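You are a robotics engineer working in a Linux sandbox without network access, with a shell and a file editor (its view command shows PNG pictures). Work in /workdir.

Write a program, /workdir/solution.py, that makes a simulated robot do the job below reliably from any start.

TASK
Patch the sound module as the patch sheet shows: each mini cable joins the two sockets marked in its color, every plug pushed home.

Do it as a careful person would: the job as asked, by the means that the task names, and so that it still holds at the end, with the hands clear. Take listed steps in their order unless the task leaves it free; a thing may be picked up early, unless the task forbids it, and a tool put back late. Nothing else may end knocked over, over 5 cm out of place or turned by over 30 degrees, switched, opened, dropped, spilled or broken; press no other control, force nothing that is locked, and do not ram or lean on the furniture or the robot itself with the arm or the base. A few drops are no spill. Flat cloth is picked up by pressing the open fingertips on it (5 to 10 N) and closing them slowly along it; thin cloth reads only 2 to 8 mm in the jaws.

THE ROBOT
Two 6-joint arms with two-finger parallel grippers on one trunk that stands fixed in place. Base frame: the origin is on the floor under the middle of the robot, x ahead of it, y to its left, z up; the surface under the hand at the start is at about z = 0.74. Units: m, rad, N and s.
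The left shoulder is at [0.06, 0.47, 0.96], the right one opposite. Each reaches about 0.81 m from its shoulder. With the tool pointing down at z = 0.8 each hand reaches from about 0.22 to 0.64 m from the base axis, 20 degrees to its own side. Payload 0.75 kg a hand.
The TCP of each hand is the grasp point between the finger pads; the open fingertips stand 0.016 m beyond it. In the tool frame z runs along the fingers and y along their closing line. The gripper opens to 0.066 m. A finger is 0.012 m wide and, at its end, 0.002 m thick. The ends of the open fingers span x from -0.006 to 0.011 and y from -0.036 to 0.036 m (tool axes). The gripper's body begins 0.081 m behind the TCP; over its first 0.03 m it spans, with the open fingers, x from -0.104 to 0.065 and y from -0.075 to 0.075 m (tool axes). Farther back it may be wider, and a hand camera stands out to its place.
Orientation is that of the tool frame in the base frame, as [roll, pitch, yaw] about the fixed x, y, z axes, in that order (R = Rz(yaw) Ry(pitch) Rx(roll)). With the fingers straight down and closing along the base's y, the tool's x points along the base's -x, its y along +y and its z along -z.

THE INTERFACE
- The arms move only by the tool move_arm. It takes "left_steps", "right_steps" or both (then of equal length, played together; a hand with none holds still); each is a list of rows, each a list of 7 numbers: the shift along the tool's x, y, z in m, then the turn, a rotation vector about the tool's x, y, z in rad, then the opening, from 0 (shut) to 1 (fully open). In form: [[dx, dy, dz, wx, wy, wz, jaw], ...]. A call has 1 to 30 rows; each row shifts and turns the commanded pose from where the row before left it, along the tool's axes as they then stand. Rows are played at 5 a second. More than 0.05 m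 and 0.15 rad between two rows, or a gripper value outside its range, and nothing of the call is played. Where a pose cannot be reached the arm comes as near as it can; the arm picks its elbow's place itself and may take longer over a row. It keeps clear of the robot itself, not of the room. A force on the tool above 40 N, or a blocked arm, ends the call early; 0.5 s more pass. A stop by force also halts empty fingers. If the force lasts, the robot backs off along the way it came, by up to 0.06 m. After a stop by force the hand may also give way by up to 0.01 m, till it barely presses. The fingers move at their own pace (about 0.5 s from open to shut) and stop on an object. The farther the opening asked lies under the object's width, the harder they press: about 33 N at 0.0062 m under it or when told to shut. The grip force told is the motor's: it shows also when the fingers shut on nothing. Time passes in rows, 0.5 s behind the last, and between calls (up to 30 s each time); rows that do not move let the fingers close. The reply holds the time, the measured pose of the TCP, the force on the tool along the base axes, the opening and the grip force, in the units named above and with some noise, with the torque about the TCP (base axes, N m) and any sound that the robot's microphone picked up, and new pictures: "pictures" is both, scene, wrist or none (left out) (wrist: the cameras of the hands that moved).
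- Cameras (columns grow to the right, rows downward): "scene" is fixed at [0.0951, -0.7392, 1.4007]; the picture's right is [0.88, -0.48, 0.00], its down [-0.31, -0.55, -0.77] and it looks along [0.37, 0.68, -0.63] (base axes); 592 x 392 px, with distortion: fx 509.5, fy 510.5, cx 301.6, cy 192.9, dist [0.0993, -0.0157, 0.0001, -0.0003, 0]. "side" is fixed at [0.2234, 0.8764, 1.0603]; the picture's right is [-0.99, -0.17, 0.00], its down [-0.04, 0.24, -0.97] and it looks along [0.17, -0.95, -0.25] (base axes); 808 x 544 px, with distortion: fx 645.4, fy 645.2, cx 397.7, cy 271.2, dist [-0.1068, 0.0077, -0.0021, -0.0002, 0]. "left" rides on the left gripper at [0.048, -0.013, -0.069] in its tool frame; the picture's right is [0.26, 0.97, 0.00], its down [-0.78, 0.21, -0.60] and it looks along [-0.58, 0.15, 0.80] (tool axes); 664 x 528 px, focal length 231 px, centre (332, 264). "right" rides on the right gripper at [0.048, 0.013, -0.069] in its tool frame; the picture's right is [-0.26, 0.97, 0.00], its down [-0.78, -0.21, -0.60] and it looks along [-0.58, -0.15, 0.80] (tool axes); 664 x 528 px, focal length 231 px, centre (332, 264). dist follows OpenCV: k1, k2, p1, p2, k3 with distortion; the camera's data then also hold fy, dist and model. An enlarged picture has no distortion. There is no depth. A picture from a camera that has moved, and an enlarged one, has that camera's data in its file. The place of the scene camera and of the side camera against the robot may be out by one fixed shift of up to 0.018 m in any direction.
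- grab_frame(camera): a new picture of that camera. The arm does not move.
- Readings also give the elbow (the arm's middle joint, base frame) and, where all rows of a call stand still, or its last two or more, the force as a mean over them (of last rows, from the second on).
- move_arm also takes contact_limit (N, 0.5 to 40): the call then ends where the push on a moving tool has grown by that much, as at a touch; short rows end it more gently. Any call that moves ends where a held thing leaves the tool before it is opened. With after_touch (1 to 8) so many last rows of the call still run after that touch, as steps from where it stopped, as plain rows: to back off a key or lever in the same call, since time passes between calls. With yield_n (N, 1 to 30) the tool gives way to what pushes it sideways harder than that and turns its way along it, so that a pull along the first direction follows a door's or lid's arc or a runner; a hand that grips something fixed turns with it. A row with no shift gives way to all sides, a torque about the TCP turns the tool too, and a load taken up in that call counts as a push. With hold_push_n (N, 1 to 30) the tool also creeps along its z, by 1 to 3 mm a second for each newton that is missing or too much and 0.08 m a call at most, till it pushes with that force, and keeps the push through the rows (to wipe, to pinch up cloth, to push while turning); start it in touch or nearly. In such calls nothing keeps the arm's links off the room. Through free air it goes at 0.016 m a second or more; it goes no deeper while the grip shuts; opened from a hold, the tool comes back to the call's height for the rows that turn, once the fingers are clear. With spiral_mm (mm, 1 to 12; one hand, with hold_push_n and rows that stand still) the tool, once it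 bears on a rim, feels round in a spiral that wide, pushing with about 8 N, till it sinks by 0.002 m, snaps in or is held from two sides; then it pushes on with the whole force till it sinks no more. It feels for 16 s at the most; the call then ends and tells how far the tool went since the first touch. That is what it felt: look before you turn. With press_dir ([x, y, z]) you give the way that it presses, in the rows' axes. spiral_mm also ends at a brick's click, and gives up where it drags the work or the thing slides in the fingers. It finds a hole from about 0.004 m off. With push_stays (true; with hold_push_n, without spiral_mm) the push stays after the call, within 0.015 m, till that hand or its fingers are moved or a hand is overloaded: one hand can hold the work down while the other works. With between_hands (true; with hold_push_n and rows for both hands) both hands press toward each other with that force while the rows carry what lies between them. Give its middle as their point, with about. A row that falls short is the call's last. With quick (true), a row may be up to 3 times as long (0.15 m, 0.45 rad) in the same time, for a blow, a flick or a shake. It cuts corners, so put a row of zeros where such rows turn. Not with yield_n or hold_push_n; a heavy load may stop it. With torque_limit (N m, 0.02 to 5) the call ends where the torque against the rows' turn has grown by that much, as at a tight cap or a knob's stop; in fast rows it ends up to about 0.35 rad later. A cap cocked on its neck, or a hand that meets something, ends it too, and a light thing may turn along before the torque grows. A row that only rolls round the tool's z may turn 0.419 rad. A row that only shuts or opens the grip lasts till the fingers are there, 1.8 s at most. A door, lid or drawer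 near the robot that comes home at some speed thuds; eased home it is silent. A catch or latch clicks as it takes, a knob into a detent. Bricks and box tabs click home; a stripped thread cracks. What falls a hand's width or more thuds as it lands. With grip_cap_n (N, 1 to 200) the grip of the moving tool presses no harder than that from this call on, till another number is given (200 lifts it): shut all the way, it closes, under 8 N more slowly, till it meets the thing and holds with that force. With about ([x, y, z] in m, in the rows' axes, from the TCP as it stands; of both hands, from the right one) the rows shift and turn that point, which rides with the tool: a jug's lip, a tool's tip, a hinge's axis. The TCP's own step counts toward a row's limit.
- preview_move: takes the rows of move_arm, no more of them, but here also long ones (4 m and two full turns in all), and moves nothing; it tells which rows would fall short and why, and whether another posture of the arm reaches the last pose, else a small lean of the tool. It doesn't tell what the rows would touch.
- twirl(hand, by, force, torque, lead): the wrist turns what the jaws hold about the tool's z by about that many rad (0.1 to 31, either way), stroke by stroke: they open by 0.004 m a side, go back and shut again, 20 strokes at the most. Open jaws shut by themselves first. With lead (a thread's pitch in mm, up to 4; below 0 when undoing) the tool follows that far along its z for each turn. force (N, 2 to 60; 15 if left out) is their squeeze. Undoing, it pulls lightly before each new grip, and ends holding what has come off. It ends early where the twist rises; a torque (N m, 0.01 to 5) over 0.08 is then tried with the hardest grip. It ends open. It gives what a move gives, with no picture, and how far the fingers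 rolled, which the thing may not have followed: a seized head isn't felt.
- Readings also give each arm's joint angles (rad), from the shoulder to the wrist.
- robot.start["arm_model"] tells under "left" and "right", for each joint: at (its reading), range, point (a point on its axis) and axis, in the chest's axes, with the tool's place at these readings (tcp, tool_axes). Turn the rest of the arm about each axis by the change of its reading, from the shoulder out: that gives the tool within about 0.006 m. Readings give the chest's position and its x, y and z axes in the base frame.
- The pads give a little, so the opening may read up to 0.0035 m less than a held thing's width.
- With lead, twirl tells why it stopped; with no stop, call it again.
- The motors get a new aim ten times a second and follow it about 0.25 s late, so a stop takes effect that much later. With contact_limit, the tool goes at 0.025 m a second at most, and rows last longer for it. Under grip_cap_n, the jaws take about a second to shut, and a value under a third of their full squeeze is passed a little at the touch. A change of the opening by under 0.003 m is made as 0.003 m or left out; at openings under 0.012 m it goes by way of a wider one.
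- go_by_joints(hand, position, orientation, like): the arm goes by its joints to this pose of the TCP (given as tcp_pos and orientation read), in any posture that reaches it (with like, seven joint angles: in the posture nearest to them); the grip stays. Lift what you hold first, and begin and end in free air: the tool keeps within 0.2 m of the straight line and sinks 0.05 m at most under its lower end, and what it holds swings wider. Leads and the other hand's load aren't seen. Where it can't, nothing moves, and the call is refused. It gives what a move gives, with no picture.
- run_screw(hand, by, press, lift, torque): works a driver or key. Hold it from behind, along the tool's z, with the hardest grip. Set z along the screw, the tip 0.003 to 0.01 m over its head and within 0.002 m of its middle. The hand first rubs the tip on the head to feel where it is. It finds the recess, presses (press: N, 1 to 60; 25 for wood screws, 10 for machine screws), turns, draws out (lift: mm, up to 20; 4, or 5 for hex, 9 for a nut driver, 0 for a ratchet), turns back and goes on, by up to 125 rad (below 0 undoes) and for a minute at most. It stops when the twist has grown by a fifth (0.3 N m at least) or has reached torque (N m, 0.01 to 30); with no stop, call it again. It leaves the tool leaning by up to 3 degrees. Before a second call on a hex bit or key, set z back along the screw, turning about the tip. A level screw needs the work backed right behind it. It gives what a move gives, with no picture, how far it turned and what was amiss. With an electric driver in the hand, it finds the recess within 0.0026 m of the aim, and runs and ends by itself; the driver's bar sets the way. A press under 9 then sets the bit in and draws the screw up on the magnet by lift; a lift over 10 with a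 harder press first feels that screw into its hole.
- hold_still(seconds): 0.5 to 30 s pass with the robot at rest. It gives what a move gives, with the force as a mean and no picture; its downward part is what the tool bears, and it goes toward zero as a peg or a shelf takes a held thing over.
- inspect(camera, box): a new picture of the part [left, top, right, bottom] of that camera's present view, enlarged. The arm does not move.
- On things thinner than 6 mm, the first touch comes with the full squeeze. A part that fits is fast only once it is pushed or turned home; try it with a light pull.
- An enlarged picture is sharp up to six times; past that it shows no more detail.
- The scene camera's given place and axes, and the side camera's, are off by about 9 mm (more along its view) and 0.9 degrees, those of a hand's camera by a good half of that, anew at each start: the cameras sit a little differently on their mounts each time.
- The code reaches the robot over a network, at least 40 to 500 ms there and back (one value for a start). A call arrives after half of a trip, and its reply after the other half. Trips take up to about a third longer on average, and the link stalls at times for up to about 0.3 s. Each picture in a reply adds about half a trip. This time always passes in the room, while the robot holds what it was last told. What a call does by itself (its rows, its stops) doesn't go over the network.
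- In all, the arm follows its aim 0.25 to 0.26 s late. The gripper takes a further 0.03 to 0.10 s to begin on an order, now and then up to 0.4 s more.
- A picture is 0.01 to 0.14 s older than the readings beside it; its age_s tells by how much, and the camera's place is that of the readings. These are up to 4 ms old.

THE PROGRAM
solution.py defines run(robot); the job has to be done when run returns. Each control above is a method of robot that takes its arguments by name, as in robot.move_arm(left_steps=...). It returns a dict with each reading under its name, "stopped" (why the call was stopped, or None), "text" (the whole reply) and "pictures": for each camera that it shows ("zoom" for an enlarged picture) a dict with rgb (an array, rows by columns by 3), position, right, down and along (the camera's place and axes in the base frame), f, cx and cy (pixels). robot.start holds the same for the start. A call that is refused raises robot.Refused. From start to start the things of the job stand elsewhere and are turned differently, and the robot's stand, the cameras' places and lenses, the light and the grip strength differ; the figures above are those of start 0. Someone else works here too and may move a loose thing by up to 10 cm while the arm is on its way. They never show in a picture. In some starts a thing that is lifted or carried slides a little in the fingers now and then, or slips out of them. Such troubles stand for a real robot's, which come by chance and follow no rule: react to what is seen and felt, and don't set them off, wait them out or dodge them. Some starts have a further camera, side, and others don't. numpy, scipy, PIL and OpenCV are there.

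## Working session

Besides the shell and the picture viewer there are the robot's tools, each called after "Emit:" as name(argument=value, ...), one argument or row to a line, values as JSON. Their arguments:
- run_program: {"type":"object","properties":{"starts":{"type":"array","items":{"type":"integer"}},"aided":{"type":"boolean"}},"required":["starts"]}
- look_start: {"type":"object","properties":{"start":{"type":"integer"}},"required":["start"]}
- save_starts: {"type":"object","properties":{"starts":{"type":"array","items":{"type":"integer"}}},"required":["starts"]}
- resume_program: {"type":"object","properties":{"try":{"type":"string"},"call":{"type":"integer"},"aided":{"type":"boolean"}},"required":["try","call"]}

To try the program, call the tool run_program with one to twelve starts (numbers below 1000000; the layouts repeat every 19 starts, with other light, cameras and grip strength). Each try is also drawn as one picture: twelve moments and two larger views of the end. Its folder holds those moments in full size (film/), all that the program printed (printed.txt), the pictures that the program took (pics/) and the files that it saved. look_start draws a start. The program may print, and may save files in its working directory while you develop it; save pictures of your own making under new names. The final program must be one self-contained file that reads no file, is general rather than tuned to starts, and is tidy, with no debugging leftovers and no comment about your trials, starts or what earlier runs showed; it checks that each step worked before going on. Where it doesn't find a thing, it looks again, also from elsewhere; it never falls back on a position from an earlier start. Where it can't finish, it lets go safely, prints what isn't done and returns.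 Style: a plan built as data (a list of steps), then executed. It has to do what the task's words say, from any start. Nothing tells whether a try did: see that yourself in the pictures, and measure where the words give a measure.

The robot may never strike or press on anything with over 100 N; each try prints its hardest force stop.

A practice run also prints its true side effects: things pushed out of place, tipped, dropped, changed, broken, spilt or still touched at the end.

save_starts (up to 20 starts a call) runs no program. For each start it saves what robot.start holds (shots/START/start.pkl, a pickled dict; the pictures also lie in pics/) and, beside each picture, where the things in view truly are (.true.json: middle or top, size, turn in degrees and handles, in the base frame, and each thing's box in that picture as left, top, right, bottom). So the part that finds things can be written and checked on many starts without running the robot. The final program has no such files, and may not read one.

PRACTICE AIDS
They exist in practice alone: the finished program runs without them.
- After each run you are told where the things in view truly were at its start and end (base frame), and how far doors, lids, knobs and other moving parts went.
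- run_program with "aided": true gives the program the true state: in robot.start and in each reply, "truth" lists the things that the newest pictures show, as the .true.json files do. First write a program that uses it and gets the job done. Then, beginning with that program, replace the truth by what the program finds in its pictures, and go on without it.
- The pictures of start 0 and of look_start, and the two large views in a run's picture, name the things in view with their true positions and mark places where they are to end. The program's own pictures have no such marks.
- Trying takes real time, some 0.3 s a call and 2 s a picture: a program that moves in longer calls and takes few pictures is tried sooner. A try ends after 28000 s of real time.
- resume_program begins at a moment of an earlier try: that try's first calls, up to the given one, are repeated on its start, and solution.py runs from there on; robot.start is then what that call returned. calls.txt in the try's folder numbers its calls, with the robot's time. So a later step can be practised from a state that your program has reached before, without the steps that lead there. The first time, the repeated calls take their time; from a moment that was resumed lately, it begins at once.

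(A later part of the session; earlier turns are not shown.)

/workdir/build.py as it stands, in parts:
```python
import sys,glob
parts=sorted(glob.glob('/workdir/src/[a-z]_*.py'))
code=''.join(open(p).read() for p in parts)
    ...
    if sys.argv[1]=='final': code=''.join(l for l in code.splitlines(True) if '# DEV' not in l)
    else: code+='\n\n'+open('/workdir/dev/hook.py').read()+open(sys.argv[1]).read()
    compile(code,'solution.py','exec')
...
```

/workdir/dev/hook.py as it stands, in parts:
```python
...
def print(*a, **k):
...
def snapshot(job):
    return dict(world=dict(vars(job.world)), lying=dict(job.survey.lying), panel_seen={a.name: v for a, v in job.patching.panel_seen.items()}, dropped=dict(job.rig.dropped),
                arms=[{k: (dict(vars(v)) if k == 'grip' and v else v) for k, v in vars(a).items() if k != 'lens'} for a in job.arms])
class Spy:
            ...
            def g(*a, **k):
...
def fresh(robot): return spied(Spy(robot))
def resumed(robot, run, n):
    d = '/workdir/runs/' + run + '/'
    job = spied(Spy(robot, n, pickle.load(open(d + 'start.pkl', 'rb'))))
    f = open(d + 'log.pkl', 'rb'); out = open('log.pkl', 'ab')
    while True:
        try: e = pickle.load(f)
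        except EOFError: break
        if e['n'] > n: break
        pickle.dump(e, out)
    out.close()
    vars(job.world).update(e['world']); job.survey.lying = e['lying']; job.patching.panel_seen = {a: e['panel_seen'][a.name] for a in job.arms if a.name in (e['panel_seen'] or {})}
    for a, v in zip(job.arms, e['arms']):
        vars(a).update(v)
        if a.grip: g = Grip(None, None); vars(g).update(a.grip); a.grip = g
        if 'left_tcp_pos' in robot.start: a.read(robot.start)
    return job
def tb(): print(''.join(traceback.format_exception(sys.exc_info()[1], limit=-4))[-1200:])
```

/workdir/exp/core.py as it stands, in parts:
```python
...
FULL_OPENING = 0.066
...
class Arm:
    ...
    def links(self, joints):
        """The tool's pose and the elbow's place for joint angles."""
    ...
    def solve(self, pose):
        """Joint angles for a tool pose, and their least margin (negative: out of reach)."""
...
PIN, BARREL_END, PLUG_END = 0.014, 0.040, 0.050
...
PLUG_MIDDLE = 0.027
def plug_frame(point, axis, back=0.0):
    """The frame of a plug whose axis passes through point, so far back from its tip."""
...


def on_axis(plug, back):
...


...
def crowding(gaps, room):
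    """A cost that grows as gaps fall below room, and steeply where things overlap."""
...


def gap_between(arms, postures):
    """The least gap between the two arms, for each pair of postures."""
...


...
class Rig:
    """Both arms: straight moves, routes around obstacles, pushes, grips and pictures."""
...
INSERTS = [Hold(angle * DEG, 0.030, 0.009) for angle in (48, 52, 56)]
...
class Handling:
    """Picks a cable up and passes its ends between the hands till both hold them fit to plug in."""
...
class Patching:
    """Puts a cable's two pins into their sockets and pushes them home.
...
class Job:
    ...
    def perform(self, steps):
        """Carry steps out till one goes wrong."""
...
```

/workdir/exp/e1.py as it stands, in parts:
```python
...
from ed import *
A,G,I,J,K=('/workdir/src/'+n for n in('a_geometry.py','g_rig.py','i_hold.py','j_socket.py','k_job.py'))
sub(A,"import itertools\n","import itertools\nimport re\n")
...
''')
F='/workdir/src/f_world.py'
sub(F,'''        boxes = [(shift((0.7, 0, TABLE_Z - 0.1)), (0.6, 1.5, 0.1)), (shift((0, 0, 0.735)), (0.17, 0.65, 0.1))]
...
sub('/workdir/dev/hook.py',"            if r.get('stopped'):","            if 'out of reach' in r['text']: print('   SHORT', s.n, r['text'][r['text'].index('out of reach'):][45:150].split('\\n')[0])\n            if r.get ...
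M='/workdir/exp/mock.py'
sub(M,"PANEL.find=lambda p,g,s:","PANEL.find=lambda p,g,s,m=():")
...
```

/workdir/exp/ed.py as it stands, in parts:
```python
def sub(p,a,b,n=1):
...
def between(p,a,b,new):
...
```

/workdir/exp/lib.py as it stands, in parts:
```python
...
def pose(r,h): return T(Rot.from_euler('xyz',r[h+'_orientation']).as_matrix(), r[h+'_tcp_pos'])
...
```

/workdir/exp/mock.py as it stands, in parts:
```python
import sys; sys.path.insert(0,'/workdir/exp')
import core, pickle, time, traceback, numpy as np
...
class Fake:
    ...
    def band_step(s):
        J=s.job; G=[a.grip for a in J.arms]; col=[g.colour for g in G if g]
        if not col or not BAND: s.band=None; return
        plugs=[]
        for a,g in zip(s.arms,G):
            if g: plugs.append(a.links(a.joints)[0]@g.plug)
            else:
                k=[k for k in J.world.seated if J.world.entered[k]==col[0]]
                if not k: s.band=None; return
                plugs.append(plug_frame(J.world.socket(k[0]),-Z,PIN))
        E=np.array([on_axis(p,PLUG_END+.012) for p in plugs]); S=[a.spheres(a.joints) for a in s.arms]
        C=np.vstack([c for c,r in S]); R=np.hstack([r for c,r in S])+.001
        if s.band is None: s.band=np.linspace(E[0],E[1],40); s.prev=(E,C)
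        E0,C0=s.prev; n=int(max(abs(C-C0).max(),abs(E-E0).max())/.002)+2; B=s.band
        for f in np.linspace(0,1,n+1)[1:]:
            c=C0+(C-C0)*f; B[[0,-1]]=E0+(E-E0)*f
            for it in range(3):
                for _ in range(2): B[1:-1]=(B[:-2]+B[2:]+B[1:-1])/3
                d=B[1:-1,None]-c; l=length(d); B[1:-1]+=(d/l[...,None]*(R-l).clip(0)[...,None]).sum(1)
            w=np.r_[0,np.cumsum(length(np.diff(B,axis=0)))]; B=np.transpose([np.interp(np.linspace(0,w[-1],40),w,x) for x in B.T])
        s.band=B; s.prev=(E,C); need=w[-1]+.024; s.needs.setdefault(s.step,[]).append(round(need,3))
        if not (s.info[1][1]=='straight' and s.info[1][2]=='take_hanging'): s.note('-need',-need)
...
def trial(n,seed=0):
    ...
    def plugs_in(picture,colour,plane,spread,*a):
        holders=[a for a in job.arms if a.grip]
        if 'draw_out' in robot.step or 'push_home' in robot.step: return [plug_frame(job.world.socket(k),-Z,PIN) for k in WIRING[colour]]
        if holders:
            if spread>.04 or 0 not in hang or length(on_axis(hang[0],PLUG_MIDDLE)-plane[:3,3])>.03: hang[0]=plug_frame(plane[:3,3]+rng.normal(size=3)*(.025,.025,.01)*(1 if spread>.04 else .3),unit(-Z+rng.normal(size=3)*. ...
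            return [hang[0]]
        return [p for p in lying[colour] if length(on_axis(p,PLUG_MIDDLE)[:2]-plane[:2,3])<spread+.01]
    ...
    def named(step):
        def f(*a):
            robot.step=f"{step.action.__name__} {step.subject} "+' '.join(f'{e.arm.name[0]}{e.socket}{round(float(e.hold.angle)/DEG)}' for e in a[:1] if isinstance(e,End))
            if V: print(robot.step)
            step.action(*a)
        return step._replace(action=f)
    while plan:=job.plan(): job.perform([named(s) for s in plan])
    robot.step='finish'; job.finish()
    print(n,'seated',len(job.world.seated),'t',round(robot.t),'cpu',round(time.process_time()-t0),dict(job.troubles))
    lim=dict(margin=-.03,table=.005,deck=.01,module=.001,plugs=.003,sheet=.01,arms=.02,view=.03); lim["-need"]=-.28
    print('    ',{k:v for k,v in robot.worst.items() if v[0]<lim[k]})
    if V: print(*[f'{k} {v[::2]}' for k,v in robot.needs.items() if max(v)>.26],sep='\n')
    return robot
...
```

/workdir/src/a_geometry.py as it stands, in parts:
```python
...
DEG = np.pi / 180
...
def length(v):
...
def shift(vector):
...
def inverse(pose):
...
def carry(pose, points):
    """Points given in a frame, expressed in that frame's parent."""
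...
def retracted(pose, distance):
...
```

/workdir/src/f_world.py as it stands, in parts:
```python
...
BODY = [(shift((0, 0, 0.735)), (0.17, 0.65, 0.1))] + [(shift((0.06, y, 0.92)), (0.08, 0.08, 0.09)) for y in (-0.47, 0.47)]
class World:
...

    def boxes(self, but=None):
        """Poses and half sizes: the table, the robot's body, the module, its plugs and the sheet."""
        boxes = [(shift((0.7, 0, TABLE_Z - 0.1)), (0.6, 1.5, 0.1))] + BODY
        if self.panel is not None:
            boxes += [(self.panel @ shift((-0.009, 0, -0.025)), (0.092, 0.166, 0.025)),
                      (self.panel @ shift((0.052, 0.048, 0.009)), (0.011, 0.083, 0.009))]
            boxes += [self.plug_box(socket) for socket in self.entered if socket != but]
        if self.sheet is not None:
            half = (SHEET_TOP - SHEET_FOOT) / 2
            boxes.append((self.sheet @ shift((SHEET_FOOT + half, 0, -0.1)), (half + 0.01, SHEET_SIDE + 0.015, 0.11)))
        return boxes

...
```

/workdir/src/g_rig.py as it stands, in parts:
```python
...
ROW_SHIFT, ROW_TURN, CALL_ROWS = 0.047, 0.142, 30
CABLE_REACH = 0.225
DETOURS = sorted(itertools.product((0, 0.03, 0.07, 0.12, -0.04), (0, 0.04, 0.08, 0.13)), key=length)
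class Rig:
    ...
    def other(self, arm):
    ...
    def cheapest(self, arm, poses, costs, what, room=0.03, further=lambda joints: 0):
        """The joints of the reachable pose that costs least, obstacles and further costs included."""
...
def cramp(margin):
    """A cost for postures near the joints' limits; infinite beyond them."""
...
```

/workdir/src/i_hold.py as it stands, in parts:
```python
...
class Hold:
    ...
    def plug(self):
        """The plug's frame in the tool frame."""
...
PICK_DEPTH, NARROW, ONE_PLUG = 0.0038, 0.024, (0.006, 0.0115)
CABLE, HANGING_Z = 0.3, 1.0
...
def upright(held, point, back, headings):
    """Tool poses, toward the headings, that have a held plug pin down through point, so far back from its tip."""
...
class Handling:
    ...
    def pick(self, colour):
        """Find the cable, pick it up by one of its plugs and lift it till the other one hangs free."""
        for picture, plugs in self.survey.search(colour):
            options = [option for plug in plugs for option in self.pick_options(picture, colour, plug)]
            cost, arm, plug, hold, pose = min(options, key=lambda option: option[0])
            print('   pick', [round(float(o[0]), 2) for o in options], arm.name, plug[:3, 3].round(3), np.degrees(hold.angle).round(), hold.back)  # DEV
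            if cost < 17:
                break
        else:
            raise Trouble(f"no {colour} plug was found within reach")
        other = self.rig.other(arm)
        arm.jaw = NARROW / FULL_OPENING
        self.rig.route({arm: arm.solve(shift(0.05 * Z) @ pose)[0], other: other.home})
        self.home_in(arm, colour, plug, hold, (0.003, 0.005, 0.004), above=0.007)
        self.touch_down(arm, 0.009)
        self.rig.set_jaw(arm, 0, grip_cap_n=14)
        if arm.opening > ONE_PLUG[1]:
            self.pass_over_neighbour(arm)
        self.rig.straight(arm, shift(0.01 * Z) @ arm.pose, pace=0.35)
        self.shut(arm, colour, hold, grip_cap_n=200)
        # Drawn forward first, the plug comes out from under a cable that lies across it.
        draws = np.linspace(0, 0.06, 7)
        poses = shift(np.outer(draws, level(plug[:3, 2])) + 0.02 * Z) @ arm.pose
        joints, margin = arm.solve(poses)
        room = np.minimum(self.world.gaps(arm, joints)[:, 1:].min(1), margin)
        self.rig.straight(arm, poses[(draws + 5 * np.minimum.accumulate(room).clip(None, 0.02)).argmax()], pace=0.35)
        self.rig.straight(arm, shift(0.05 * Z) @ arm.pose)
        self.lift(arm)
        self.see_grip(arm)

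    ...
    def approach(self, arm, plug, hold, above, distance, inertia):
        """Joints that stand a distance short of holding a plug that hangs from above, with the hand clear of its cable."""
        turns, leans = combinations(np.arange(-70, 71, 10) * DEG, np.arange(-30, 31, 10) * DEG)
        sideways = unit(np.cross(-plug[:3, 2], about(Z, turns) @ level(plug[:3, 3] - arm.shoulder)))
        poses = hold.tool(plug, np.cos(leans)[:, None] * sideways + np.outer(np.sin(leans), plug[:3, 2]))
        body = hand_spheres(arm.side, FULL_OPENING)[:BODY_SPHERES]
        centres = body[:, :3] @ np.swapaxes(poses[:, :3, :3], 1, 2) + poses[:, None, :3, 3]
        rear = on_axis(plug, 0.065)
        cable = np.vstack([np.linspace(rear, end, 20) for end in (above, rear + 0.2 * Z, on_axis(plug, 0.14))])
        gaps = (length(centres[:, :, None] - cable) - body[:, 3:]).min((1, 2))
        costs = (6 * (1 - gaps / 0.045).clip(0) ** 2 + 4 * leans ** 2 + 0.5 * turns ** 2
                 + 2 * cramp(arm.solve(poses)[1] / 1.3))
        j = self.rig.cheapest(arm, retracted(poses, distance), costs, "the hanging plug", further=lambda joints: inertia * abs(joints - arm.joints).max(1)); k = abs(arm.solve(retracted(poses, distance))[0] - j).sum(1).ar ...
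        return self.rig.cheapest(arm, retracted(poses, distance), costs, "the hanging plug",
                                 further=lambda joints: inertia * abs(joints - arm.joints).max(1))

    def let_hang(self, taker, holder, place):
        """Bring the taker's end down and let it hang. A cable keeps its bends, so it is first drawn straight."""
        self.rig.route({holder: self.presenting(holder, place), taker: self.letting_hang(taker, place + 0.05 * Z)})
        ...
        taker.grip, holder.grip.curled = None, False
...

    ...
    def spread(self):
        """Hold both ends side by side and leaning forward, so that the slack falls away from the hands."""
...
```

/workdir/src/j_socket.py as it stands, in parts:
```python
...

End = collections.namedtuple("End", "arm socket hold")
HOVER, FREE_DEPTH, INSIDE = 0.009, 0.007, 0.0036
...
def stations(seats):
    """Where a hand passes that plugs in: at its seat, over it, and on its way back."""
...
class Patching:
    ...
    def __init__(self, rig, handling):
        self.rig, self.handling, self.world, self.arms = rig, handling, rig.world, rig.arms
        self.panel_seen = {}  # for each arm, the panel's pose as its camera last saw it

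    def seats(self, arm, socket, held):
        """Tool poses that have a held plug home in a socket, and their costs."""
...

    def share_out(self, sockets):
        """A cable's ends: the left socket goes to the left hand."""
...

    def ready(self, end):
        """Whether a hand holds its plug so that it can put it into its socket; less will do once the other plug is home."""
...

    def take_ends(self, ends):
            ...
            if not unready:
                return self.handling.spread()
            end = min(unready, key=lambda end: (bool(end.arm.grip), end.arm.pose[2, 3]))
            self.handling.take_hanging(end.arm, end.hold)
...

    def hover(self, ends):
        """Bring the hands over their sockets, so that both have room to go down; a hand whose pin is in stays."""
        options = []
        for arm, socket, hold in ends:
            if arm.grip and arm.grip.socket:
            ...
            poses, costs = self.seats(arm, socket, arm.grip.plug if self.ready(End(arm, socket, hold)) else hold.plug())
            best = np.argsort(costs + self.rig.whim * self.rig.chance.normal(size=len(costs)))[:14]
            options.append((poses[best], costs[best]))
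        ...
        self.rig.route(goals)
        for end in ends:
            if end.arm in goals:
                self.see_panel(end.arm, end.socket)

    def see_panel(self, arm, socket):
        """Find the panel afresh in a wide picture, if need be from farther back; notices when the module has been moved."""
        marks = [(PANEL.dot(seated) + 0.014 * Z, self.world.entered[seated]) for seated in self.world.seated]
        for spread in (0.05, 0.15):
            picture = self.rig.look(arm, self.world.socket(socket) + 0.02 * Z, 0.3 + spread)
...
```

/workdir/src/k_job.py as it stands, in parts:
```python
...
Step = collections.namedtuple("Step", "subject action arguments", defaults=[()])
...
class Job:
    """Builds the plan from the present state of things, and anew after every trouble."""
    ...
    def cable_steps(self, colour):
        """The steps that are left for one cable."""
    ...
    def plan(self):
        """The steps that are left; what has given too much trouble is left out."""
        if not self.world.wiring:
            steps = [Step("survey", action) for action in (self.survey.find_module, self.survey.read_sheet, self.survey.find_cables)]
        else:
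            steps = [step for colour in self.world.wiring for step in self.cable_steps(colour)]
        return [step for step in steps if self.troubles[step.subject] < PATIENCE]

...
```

```bash
cd /workdir && cat > exp/e2.py <<'E'
import sys; sys.path.insert(0,'/workdir/exp')
from ed import *
A,G,I,J,K=('/workdir/src/'+n for n in('a_geometry.py','g_rig.py','i_hold.py','j_socket.py','k_job.py'))
between(I,"        j = self.rig.cheapest(arm, retracted(poses, distance)","    def let_hang(",'''        other = self.rig.other(arm)

        def further(joints):
            near = arm.solve(retracted(arm.links(joints)[0], -distance))[0]
            gaps = gap_between((arm, other), (np.array([joints, near]), other.joints)).min(0)
            return inertia * abs(joints - arm.joints).max(1) + 5 * crowding(gaps, 0.05)

        j = self.rig.cheapest(arm, retracted(poses, distance), costs, "the hanging plug", further=further); k = abs(arm.solve(retracted(poses, distance))[0] - j).sum(1).argmin(); print('   approach', round(turns[k] / DEG), round(leans[k] / DEG), round(gaps[k], 3), j.round(2), plug[:3, 3].round(3), plug[:3, 2].round(2)); return j  # DEV
        return self.rig.cheapest(arm, retracted(poses, distance), costs, "the hanging plug", further=further)

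''')
sub(J,"                return self.handling.spread()\n","                return\n")
sub(J,'''        options = []
        for arm, socket, hold in ends:''','''        if all(arm.grip for arm in self.arms) and max(arm.pose[2, 3] for arm in self.arms) > HANGING_Z + 0.15:
            self.handling.spread()
        options = []
        for arm, socket, hold in ends:''')
M='/workdir/exp/mock.py'
sub(M,"if spread>.04 or 0 not in hang or length(on_axis(hang[0],PLUG_MIDDLE)-plane[:3,3])>.03: hang[0]=plug_frame(plane[:3,3]+rng.normal(size=3)*(.025,.025,.01)*(1 if spread>.04 else .3),","if 0 not in hang or length(hang[0][:3,2]-plane[:3,0])>1e-3: hang[0]=plug_frame(plane[:3,3]+rng.normal(size=3)*(.025,.025,.005)*(1 if spread>.05 else .4),")
E
python3 exp/e2.py && python3 build.py dev/d1.py && cd exp && cat > t23.py <<'E'
from dv import *
import mock
LAY=mock.LAY
for n in range(19):
    r=mock.Fake(n); job=Job(r); W=job.world; W.panel=LAY[n]['panel']; W.sheet=LAY[n]['sheet']; W.wiring=mock.WIRING; P=job.patching; out=[]
    for c,so in W.wiring.items():
        for e in P.share_out(so):
            poses,costs=P.seats(e.arm,e.socket,e.hold.plug()); k=costs.argmin(); q,m=e.arm.solve(poses[k]); g=W.gaps(e.arm,q,0.0095)
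            out.append(f'{-110+5*k:4d}/{round(float(e.hold.angle)/DEG)}/{costs[k]:3.1f}/{min(99,round(1e3*g[6:-1].min())) if len(g)>7 else 99:<2d}')
        for s in so: W.entered[s]=c
    print(f'{n:2d}',W.panel[:2,3].round(2),*out)
E
python3 t23.py; python3 mock.py -b -v 13 | grep -A1 "^hover" | grep -v '^--' | cut -c1-200 | tail -12
```

```text
 0 [ 0.46 -0.  ]   -5/48/1.3/99   20/48/1.3/99   -5/48/1.3/25   10/48/1.3/24  -20/48/1.2/31   75/48/1.8/48  -10/48/1.3/32   80/48/1.9/25  -15/48/3.4/10   75/48/1.7/34    0/48/2.0/18   75/48/1.8/26
 1 [ 0.38 -0.11]  -20/48/1.3/99   15/48/1.3/99  -20/48/1.3/31   15/48/1.4/24  -40/48/1.6/30   70/48/1.8/46  -30/48/1.7/31   75/48/1.8/28  -80/48/8.4/-7   65/48/1.7/33  -15/48/4.1/8    70/48/1.7/29
 2 [0.41 0.05]  -10/48/1.3/99   25/48/1.4/99  -10/48/1.4/24   20/48/1.3/30  -20/48/1.3/32   15/48/1.8/18  -15/48/1.3/32   20/48/1.6/23   -5/48/1.9/19   80/48/1.9/35   -5/48/2.0/19   20/48/1.7/23
 3 [0.53 0.03]    0/48/1.2/99   35/48/2.2/99  -70/48/1.7/33   20/48/1.5/30  -15/48/1.3/32   65/48/1.9/47   -5/48/1.3/33   75/48/1.8/24  -15/48/2.5/14   70/48/1.7/34   -5/48/1.7/19   75/48/1.8/24
 4 [0.43 0.04]   -5/48/1.3/99   25/48/1.3/99   -5/48/1.4/22   15/48/1.3/28  -15/48/1.3/32   80/48/1.9/49  -10/48/1.3/33   20/48/1.7/22   -5/48/2.1/19   80/48/1.8/35   -5/48/1.9/19   15/48/1.9/18
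 5 [0.51 0.09]    5/48/1.3/99   45/52/3.6/99  -65/48/1.7/33   35/48/2.1/32   -5/48/1.3/33   30/48/2.3/28    0/48/1.3/33   20/48/1.9/19    0/48/1.9/19   65/48/2.0/33    0/48/1.8/19   75/48/1.8/26
 6 [ 0.49 -0.01]   -5/48/1.2/99   20/48/1.4/99   -5/48/1.4/22   10/48/1.2/26  -20/48/1.3/32   75/48/1.7/49  -10/48/1.3/33   75/48/1.9/25  -20/48/3.3/10   70/48/1.7/34   -5/48/1.9/19   75/48/1.8/25
 7 [0.52 0.08]    5/48/1.3/99   45/52/3.8/99  -65/48/1.7/33   35/48/2.3/32   -5/48/1.3/33   25/48/2.2/26    0/48/1.3/33   20/48/1.7/21   -5/48/1.9/18   65/48/1.9/33    0/48/1.8/20   75/48/1.8/25
 8 [ 0.4 -0.1]  -20/48/1.2/99   10/48/1.3/99  -15/48/1.3/28   10/48/1.3/25  -35/48/1.7/31   70/48/1.8/47  -20/48/1.3/32   75/48/1.8/26  -30/56/6.9/3    65/48/1.7/33  -15/48/2.9/11   70/48/1.7/27
 9 [0.32 0.1 ]  -80/48/2.1/99   40/48/1.7/99  -80/48/2.4/34   30/48/1.8/31  -85/48/5.2/5    25/48/1.5/24  -85/48/4.7/5    30/48/1.9/28  -90/48/9.0/-5   25/48/1.6/24  -90/48/7.3/-5   30/48/2.0/28
10 [0.43 0.1 ]    0/48/1.3/99   40/48/2.3/99   -5/48/1.5/22   30/48/1.5/31  -10/48/1.3/33   20/48/1.7/22  -10/48/1.3/33   20/48/1.4/22    0/48/1.8/21   15/48/1.8/17   -5/48/1.9/18   20/48/1.7/22
11 [ 0.38 -0.03]  -15/48/1.3/99   20/48/1.3/99  -15/48/1.3/28   15/48/1.3/27  -25/48/1.4/31   80/48/1.9/49  -25/48/1.6/31   25/52/1.4/25  -20/48/3.5/8    75/48/1.8/34   -5/48/2.9/17   25/48/1.8/24
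12 [ 0.5 -0.1]  -25/48/1.7/99    5/48/1.2/99  -15/48/1.4/24    0/48/1.3/25  -40/48/2.4/31   70/48/1.7/49  -20/48/1.3/32   70/48/1.8/24  -45/56/8.2/0    65/48/1.6/34  -20/48/2.9/14   65/48/1.7/26
13 [0.47 0.05]    0/48/1.3/99   30/48/1.8/99   -5/48/1.6/21   20/48/1.3/30  -15/48/1.3/32   75/48/1.8/49   -5/48/1.3/33   15/48/1.6/19   -5/48/1.9/19   75/48/1.8/34   -5/48/1.8/19   15/48/1.9/19
14 [ 0.49 -0.04]  -10/48/1.2/99   15/48/1.3/99   -5/48/1.3/23   10/48/1.3/25  -25/48/1.4/31   75/48/1.7/48  -10/48/1.2/32   75/48/1.8/25  -25/48/4.6/6    70/48/1.7/34  -10/48/2.2/14   70/48/1.8/27
15 [0.39 0.05]  -10/48/1.3/99   25/48/1.4/99  -10/48/1.3/25   20/48/1.2/29  -20/48/1.5/32   20/48/1.8/21  -20/48/1.4/32   20/48/1.6/21   -5/48/2.5/18   85/48/1.9/35   -5/48/2.5/18   20/48/1.7/21
16 [0.46 0.01]   -5/48/1.3/99   20/48/1.3/99   -5/48/1.4/24   15/48/1.3/27  -15/48/1.3/32   75/48/1.8/48  -10/48/1.3/32   80/48/1.9/24  -15/48/3.0/11   75/48/1.7/34   -5/48/2.0/17   75/48/1.9/26
17 [0.42 0.12]   -5/48/1.3/99   45/48/2.4/99   -5/48/1.3/26   30/48/1.7/30  -15/48/1.3/32   25/48/1.9/20  -10/48/1.2/32   25/48/1.8/20   10/48/1.9/22   80/48/1.8/34    0/48/2.0/17   85/48/2.0/24
18 [ 0.47 -0.05]  -10/48/1.2/99   10/48/1.2/99  -10/48/1.4/23    5/48/1.3/25  -25/48/1.5/32   75/48/1.8/49  -10/48/1.3/33   75/48/1.9/24  -25/48/4.3/8    70/48/1.7/34  -10/48/2.0/17   70/48/1.8/26
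hover purple 
   hover 2.85 0.034
hover blue 
   hover 4.12 0.055
hover orange 
   hover 3.57 0.037
hover yellow  [np.float64(0.254), np.float64(0.254), np.float64(0.246), np.float64(0.24), np.float64(0.234), np.float64(0.228), np.float64(0.223), np.float64(0.22), np.float64(0.22), np.float64(0.223)
enter yellow l(1, 0)48 [np.float64(0.267), np.float64(0.242), np.float64(0.236), np.float64(0.234), np.float64(0.232), np.float64(0.226), np.float64(0.219), np.float64(0.21), np.float64(0.209), np.flo
hover purple  [np.float64(0.26), np.float64(0.253), np.float64(0.259), np.float64(0.257), np.float64(0.255), np.float64(0.254), np.float64(0.243), np.float64(0.239), np.float64(0.238), np.float64(0.23
take_ends blue  [np.float64(0.315), np.float64(0.283), np.float64(0.266), np.float64(0.257), np.float64(0.226), np.float64(0.194), np.float64(0.166), np.float64(0.156), np.float64(0.156), np.float64(0
hover orange  [np.float64(0.253), np.float64(0.252), np.float64(0.242), np.float64(0.228), np.float64(0.211), np.float64(0.194), np.float64(0.179), np.float64(0.169), np.float64(0.169), np.float64(0.1
{'find_module': 2, 'read_sheet': 2, 'find_cables': 4, 'pick': 125, 'take_ends': 225, 'hover': 70, 'enter': 103, 'push_home': 72, 'finish': 3}
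```

```bash
cd /workdir/exp && cat > t24.py <<'E'
from dv import *
import mock
LAY=mock.LAY; C=list(mock.WIRING)
for n in [0,1,5,8,9,11,12,14,15,18]:
    r=mock.Fake(n); job=Job(r); W=job.world; W.panel=LAY[n]['panel']; W.sheet=LAY[n]['sheet']; W.wiring=mock.WIRING; P=job.patching
    @functools.cache
    def cost(c,before):
        W.entered={s:b for b in before for s in W.wiring[b]}
        return [min(P.seats(a,s,h.plug())[1].min()+6*(h.angle-INSERTS[0].angle) for h in INSERTS[::2]) for a,s in zip(job.arms,sorted(W.wiring[c],key=lambda s:s[::-1]))]
    def tot(o): return np.array([cost(c,frozenset(o[:i])) for i,c in enumerate(o)]).ravel()
    O=sorted(itertools.permutations(C),key=lambda o:(tot(o)**2).sum())
    print(n,'now',tot(C).round(1))
    for o in O[:1]: print('   ',''.join(c[0] for c in o),tot(o).round(1))
    for o in ['gybrpo','gyborp','gybrop','bgyrpo','gyrbpo']:
        oo=[[c for c in C if c[0]==k][0] for k in o]; print('       ',o,tot(oo).max().round(1),end='')
    print()
E
python3 t24.py
```

```text
0 now [1.3 1.3 1.3 1.3 1.2 1.8 1.3 1.9 3.4 1.7 2.  1.8]
    gyrpbo [1.3 1.3 1.3 1.3 1.2 1.8 1.3 1.9 3.4 1.7 2.  1.8]
        gybrpo 5.0        gyborp 7.3        gybrop 6.0        bgyrpo 5.0        gyrbpo 3.9
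1 now [1.3 1.3 1.3 1.4 1.6 1.8 1.7 1.8 8.4 1.7 4.1 1.7]
    gypbro [1.3 1.3 1.3 1.4 1.7 1.4 2.6 1.7 1.7 5.3 4.1 1.7]
        gybrpo 4.9        gyborp 7.3        gybrop 6.0        bgyrpo 4.9        gyrbpo 7.6
5 now [1.3 4.6 1.7 2.1 1.3 2.3 1.3 1.9 1.9 2.  1.8 1.8]
    gyrpbo [1.3 4.6 1.7 2.1 1.3 2.3 1.3 1.9 1.9 2.  1.8 1.8]
        gybrpo 5.0        gyborp 10.6        gybrop 7.7        bgyrpo 5.7        gyrbpo 4.6
8 now [1.2 1.3 1.3 1.3 1.7 1.8 1.3 1.8 7.7 1.7 2.9 1.7]
    gypbro [1.2 1.3 1.3 1.3 1.3 1.4 2.6 1.7 1.7 5.  2.9 1.7]
        gybrpo 4.6        gyborp 7.2        gybrop 6.2        bgyrpo 4.6        gyrbpo 7.7
9 now [2.1 1.7 2.4 1.8 5.2 1.5 4.7 1.9 9.  1.6 7.3 2. ]
    bgyrop [2.2 1.3 2.1 1.8 2.4 3.9 5.2 4.3 4.7 2.  4.7 7.7]
        gybrpo 7.3        gyborp 7.7        gybrop 7.7        bgyrpo 7.3        gyrbpo 7.6
11 now [1.3 1.3 1.3 1.3 1.4 1.9 1.6 1.8 3.5 1.8 2.9 1.8]
    gyrpbo [1.3 1.3 1.3 1.3 1.4 1.9 1.6 1.8 3.5 1.8 2.9 1.8]
        gybrpo 4.3        gyborp 7.0        gybrop 6.5        bgyrpo 4.3        gyrbpo 4.2
12 now [1.7 1.2 1.4 1.3 2.4 1.7 1.3 1.8 9.1 1.6 2.9 1.7]
    gypbro [1.7 1.2 1.4 1.3 1.3 1.4 4.8 1.6 2.4 4.8 2.9 1.7]
        gybrpo 4.8        gyborp 6.8        gybrop 6.1        bgyrpo 4.8        gyrbpo 9.1
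14 now [1.2 1.3 1.3 1.3 1.4 1.7 1.2 1.8 4.6 1.7 2.2 1.8]
    gyrpbo [1.2 1.3 1.3 1.3 1.4 1.7 1.2 1.8 4.6 1.7 2.2 1.8]
        gybrpo 4.6        gyborp 7.0        gybrop 6.1        bgyrpo 4.6        gyrbpo 4.6
15 now [1.3 1.4 1.3 1.2 1.5 1.8 1.4 1.6 2.5 1.9 2.5 1.7]
    gyrpbo [1.3 1.4 1.3 1.2 1.5 1.8 1.4 1.6 2.5 1.9 2.5 1.7]
        gybrpo 4.7        gyborp 6.5        gybrop 6.3        bgyrpo 4.7        gyrbpo 4.7
18 now [1.2 1.2 1.4 1.3 1.5 1.8 1.3 1.9 4.3 1.7 2.  1.8]
    gyrpbo [1.2 1.2 1.4 1.3 1.5 1.8 1.3 1.9 4.3 1.7 2.  1.8]
        gybrpo 4.3        gyborp 7.1        gybrop 6.4        bgyrpo 4.3        gyrbpo 4.3
```

```bash
cd /workdir && cat > exp/e3.py <<'E'
import sys; sys.path.insert(0,'/workdir/exp')
from ed import *
A,G,I,J,K,F=('/workdir/src/'+n for n in('a_geometry.py','g_rig.py','i_hold.py','j_socket.py','k_job.py','f_world.py'))
sub(F,"    def boxes(self, but=None):","    def boxes(self, standing=None):")
sub(F,"for socket in self.entered if socket != but]","for socket in (self.entered if standing is None else standing)]")
between(J,"    def seats(self","    def ready(",'''    def seats(self, arm, socket, held, standing=None):
        """Tool poses that have a held plug home in a socket, and their costs; other plugs are standing in some sockets."""
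        headings = np.arange(-110, 111, 5) * DEG
        poses = upright(held, self.world.socket(socket), PIN, headings)
        joints, margins = arm.solve(stations(poses))
        margins[1:] += 0.06
        standing = set(self.world.entered if standing is None else standing) - {socket}
        gaps = self.world.gaps(arm, joints, 0.02, self.world.boxes(standing)).min(0)
        # A push is commanded well below the seat, and the robot refuses commands near its own body.
        gaps = np.c_[gaps, self.world.gaps(arm, arm.solve(shift(-0.06 * Z) @ poses)[0], 0.02, BODY)]
        return poses, (2 * crowding(gaps, 0.025).sum(1) + 3 * cramp(margins.min(0) / 1.6)
                       + 0.5 * (headings - joints[0, :, 0]) ** 2 + 0.3 * headings ** 2)

    def share_out(self, sockets, standing=None):
        """A cable's ends, each with its best hold and that hold's cost: the left socket goes to the left hand."""
        return [min((End(arm, socket, hold, self.seats(arm, socket, hold.plug(), standing)[1].min()) for hold in INSERTS),
                    key=lambda end: end.cost + 6 * end.hold.angle)
                for arm, socket in zip(self.arms, sorted(sockets, key=lambda socket: socket[::-1]))]

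    def choose_order(self):
        """Sort the cables from left to right and from the back, unless another order leaves the hands much more room."""
        wiring = self.world.wiring
        plain = sorted(wiring, key=lambda colour: max((column, -row) for row, column in wiring[colour]))

        @functools.cache
        def cost(colour, earlier):
            ends = self.share_out(wiring[colour], [socket for other in earlier for socket in wiring[other]])
            return sum(end.cost ** 2 for end in ends) + 4 * (colour != plain[len(earlier)])

        self.order = min(itertools.permutations(plain),
                         key=lambda order: sum(cost(colour, frozenset(order[:k])) for k, colour in enumerate(order)))
        print('   order', self.order)  # DEV

''')
sub(J,'"arm socket hold")','"arm socket hold cost")')
sub(J,"        self.panel_seen = {}","        self.order = ()\n        self.panel_seen = {}")
between(J,"        for arm, socket, hold in ends:","            best = np.argsort(costs + self.rig.whim",'''        for end in ends:
            arm = end.arm
            if arm.grip and arm.grip.socket:
                options.append((arm.pose[None], np.zeros(1)))
                continue
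            arm.jaw = 0 if arm.grip else NARROW / FULL_OPENING
            poses, costs = self.seats(arm, end.socket, arm.grip.plug if self.ready(end) else end.hold.plug())
''')
between(K,"        if not self.world.wiring:\n            steps","        return [step for step in steps if",'''        if not self.patching.order:
            steps = [Step("survey", action) for action in
                     (self.survey.find_module, self.survey.read_sheet, self.survey.find_cables, self.patching.choose_order)]
        else:
            steps = [step for colour in self.patching.order for step in self.cable_steps(colour)]
''')
sub('/workdir/dev/hook.py',"lying=dict(job.survey.lying),","lying=dict(job.survey.lying), order=job.patching.order,")
sub('/workdir/dev/hook.py',"job.survey.lying = e['lying'];","job.survey.lying = e['lying']; job.patching.order = e['order'];")
M='/workdir/exp/mock.py'
sub(M,"append(round(need,3))","append(round(need*1000))")
sub(M,"if max(v)>.26]","if max(v)>275]")
sub(M,"dict(job.troubles))","dict(job.troubles),''.join(c[0] for c in job.patching.order))")
E
python3 exp/e3.py && python3 build.py dev/d1.py && cd exp && python3 mock.py -b -v 13 | tail -4 | cut -c1-300; time python3 mock.py 2>&1 | cut -c1-230
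```

```text
take_ends blue  [315, 283, 266, 257, 226, 194, 166, 156, 156, 169, 188, 199, 204, 216, 234, 249, 254, 291, 253]
take_ends orange  [304, 271, 248, 223, 195, 163, 148, 146, 160, 184, 203, 214, 227, 243, 257, 260, 274]
hover orange  [253, 252, 242, 228, 211, 194, 179, 169, 169, 177, 190, 203, 215, 222, 224, 226, 232, 253, 273, 281, 280, 278, 274, 269]
{'find_module': 2, 'read_sheet': 2, 'find_cables': 4, 'pick': 125, 'take_ends': 225, 'hover': 70, 'enter': 103, 'push_home': 72, 'finish': 3}
0 seated 12 t 612 cpu 10 {} gyrpbo
     {'arms': (0.019, 'push_home green r(1, 2)48', ('right', ['set_jaw', 'push_home', 'f'], 0, 1, [1.05, 0.88, 1.37, -1.38, 0.55, 1.78]))}
1 seated 12 t 623 cpu 9 {} gypbro
     {'plugs': (-0.005, 'enter red r(2, 4)48', ('right', ['nudge', 'feel', 'enter'], 3, 15, [0.35, 0.62, 1.84, 1.23, 0.92, -2.12]))}
2 seated 12 t 624 cpu 10 {} gyrpbo
     {}
3 seated 12 t 603 cpu 10 {} gyrpbo
     {'arms': (0.013, 'hover green ', ('right', ['play', 'route', 'spread'], 1, 26, [0.95, 0.2, 1.13, -1.08, 0.5, -0.53]))}
4 seated 12 t 617 cpu 10 {} gyrpbo
     {}
5 seated 12 t 615 cpu 10 {} gyrpbo
     {}
6 seated 12 t 611 cpu 9 {} gyrpbo
     {}
7 seated 12 t 609 cpu 9 {} gyrpbo
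     {'arms': (0.01, 'hover blue ', ('right', ['play', 'route', 'spread'], 4, 28, [1.08, 0.48, 1.08, -0.75, 0.99, 0.42])), 'module': (-0.0, 'push_home red r(2, 4)48', ('right', ['play', 'straight', 'withdraw'], 0, 6, [0.67, 0.99, 
8 seated 12 t 616 cpu 9 {} gypbro
     {'arms': (0.019, 'push_home green r(1, 2)48', ('right', ['set_jaw', 'push_home', 'f'], 0, 1, [1.08, 0.6, 1.9, -1.62, 0.6, 2.2])), 'plugs': (-0.002, 'enter red r(2, 4)48', ('right', ['nudge', 'feel', 'enter'], 3, 15, [0.36, 0.
9 seated 12 t 633 cpu 9 {} gbyrpo
     {'arms': (0.015, 'enter blue r(2, 5)48', ('right', ['play', 'straight', 'line_up'], 3, 4, [1.19, 0.57, 1.75, -1.35, 0.62, 1.95])), 'view': (0.018, 'hover purple ', ('right', ['play', 'route', 'hover'], 24, 25, [1.06, 0.41, 1.
10 seated 12 t 612 cpu 9 {} gyrpbo
     {}
11 seated 12 t 621 cpu 8 {} gyrpbo
     {'plugs': (0.002, 'enter blue l(0, 4)48', ('left', ['nudge', 'feel', 'enter'], 11, 15, [-1.29, 0.87, 1.35, 1.23, 0.61, -1.73]))}
12 seated 12 t 615 cpu 8 {} gypbro
     {'arms': (0.019, 'push_home green r(1, 2)48', ('right', ['set_jaw', 'push_home', 'f'], 0, 1, [0.91, 0.77, 1.59, -1.55, 0.57, 1.95])), 'plugs': (-0.005, 'enter red r(2, 4)48', ('right', ['nudge', 'feel', 'enter'], 11, 15, [0.2
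13 seated 12 t 605 cpu 10 {} gyrpbo
     {}
14 seated 12 t 609 cpu 10 {} gyrpbo
     {'arms': (0.018, 'push_home green r(1, 2)48', ('right', ['set_jaw', 'push_home', 'f'], 0, 1, [1.0, 0.85, 1.4, -1.38, 0.57, 1.91]))}
15 seated 12 t 614 cpu 9 {} gyrpbo
     {}
16 seated 12 t 619 cpu 10 {} gyrpbo
     {'arms': (0.019, 'push_home green r(1, 2)48', ('right', ['set_jaw', 'push_home', 'f'], 0, 1, [1.06, 0.89, 1.31, -1.24, 0.56, 1.77]))}
17 seated 12 t 615 cpu 11 {} gyrpbo
     {}
18 seated 12 t 613 cpu 10 {} gyrpbo
     {'arms': (0.019, 'push_home green r(1, 2)48', ('right', ['set_jaw', 'push_home', 'f'], 0, 1, [1.01, 0.83, 1.41, -1.22, 0.64, 1.6]))}
{'find_module': 2, 'read_sheet': 2, 'find_cables': 4, 'pick': 127, 'take_ends': 228, 'hover': 72, 'enter': 103, 'push_home': 71, 'finish': 3}
real	3m4.289s
user	3m3.142s
sys	0m0.507s
```

```bash
cd /workdir && sed -i 's/^CABLE_REACH = 0.225/CABLE_REACH = 0.21/' src/g_rig.py && cat > dev/d3.py <<'E'
def run(robot):
    job = fresh(robot)
    try:
        while (plan := job.plan()) and job.troubles.total() < 3 and job.rig.robot.t < 220:
            plan = [s for s in plan if s.subject in ('survey',) + tuple(job.patching.order[:1])]
            if not plan: break
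            job.perform(plan)
        print('end', time.strftime("%H:%M:%S"), job.rig.robot.t, job.world.seated)
    except Exception: tb()
E
python3 build.py dev/d3.py && (cd exp && python3 mock.py -b 2 4 | cut -c1-330) && rm -rf src_028 && cp -r src src_028
```

```text
2 seated 12 t 624 cpu 12 {} gyrpbo
     {'-need': (-0.291, 'hover purple ', ('right', ['play', 'route', 'hover'], 7, 15, [1.08, 0.32, 1.54, -0.65, 1.08, 1.06]))}
4 seated 12 t 617 cpu 12 {} gyrpbo
     {'-need': (-0.294, 'hover purple ', ('right', ['play', 'route', 'hover'], 6, 14, [1.03, 0.33, 1.5, -0.63, 1.11, 0.87]))}
{'find_module': 2, 'read_sheet': 3, 'find_cables': 4, 'pick': 126, 'take_ends': 229, 'hover': 72, 'enter': 108, 'push_home': 71, 'finish': 3}
```

```bash
cd /workdir/exp && cat > t25.py <<'E'
import sys; sys.argv=['x','-b']
from mock import *
orig=Rig.ways
def ways(s,goals,floor):
    t,l=orig(s,goals,floor)
    if all(a.grip for a in s.arms) and len(t)==2 and sys._getframe(2).f_code.co_name=='hover':
        P=[a.links(t[a])[0][:,:3,3] for a in s.arms]; print(round(l,3),(length(P[0]-P[1])*1e3).round()[::2], P[0][11].round(2),P[1][11].round(2))
    return t,l
Rig.ways=ways
r=trial(4)
print(*[f'{k} {v}' for k,v in r.needs.items() if 'hover' in k and max(v)>275],sep='\n')
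E
python3 t25.py | cut -c1-300
```

```text
0 [208. 197. 186. 175. 162. 149. 134. 118. 101.  85.  69.  57.] [0.32 0.06 0.98] [ 0.38 -0.07  0.99]
0.013 [212. 217. 221. 223. 222. 218. 211. 202. 190. 177. 163. 150.] [0.41 0.15 0.98] [ 0.4  -0.06  0.98]
0.001 [201. 184. 168. 153. 138. 123. 107.  91.  78.  72.  77.  95.] [0.38 0.07 1.01] [ 0.35 -0.03  0.98]
0.017 [213. 219. 224. 227. 226. 223. 216. 207. 195. 181. 168. 156.] [0.38 0.12 0.98] [ 0.41 -0.1   0.98]
0 [208. 199. 189. 177. 165. 150. 133. 114.  96.  83.  81.  95.] [0.37 0.05 0.98] [ 0.32 -0.09  0.98]
0.01 [212. 215. 218. 219. 219. 216. 210. 202. 192. 180. 169. 157.] [0.37 0.1  1.01] [ 0.4  -0.11  0.98]
4 seated 12 t 617 cpu 12 {} gyrpbo
     {'-need': (-0.294, 'hover purple ', ('right', ['play', 'route', 'hover'], 6, 14, [1.03, 0.33, 1.5, -0.63, 1.11, 0.87]))}
hover yellow  [250, 250, 248, 242, 239, 236, 233, 231, 228, 227, 224, 222, 220, 219, 218, 219, 221, 224, 227, 230, 233, 234, 236, 236, 236, 235, 235, 236, 244, 253, 265, 277, 286, 290, 289, 284, 279, 278, 280, 279, 276]
hover purple  [258, 259, 257, 255, 246, 240, 233, 225, 217, 209, 201, 193, 187, 182, 180, 180, 181, 186, 192, 198, 205, 212, 217, 223, 227, 230, 232, 232, 232, 235, 245, 259, 275, 288, 294, 292, 286, 281, 282, 284, 285, 283]
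hover orange  [262, 260, 257, 250, 243, 236, 228, 219, 211, 204, 197, 193, 190, 190, 192, 195, 200, 205, 211, 217, 221, 225, 228, 229, 229, 229, 230, 231, 240, 250, 262, 271, 277, 278, 277, 275, 275, 273, 269, 265]
```

```bash
cd /workdir/exp && cat > t25.py <<'E'
import sys; sys.argv=['x','-b']
from mock import *
orig=Patching.hover; sp=Handling.spread
def show(s,tag):
    r=s.rig.robot; B=r.band; 
    print(tag,r.step,round(length(np.diff(B,axis=0)).sum()+.024,3))
    for a,b in zip(r.arms,(B[:16:2],B[::-1][:16:2])):
        print('   ',a.name,(carry(inverse(a.links(a.joints)[0]),b)*1e3).round().astype(int).tolist())
def hover(s,e):
    if 'yellow' in s.rig.robot.step: show(s,'pre')
    orig(s,e)
    if 'yellow' in s.rig.robot.step: show(s,'hover'); sys.exit()
def spread(s):
    sp(s)
    if 'yellow' in s.rig.robot.step: show(s,'spread')
Patching.hover=hover; Handling.spread=spread
r=trial(4)
E
python3 t25.py | cut -c1-300
```

```text
pre hover yellow  0.252
    left [[-19, 0, -14], [-29, 6, -14], [-39, 12, -16], [-49, 18, -19], [-58, 23, -23], [-68, 29, -28], [-77, 34, -33], [-86, 39, -38]]
    right [[-21, -3, -15], [-21, 9, -16], [-21, 20, -16], [-21, 32, -17], [-21, 44, -18], [-21, 55, -19], [-22, 67, -20], [-22, 79, -20]]
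spread hover yellow  0.235
    left [[-20, 2, -14], [-28, -6, -14], [-36, -13, -14], [-44, -20, -15], [-51, -28, -17], [-59, -36, -18], [-67, -43, -20], [-74, -51, -22]]
    right [[-21, -3, -15], [-30, 1, -19], [-39, 6, -23], [-47, 12, -27], [-55, 18, -30], [-63, 26, -32], [-70, 34, -33], [-76, 43, -32]]
hover hover yellow  0.276
    left [[-20, 2, -14], [-32, -1, -16], [-45, -4, -19], [-56, -8, -22], [-68, -13, -25], [-79, -20, -29], [-89, -27, -32], [-97, -36, -34]]
    right [[-21, -3, -15], [-32, -7, -19], [-44, -10, -23], [-56, -12, -28], [-68, -11, -31], [-81, -9, -34], [-92, -4, -37], [-103, 4, -37]]
```

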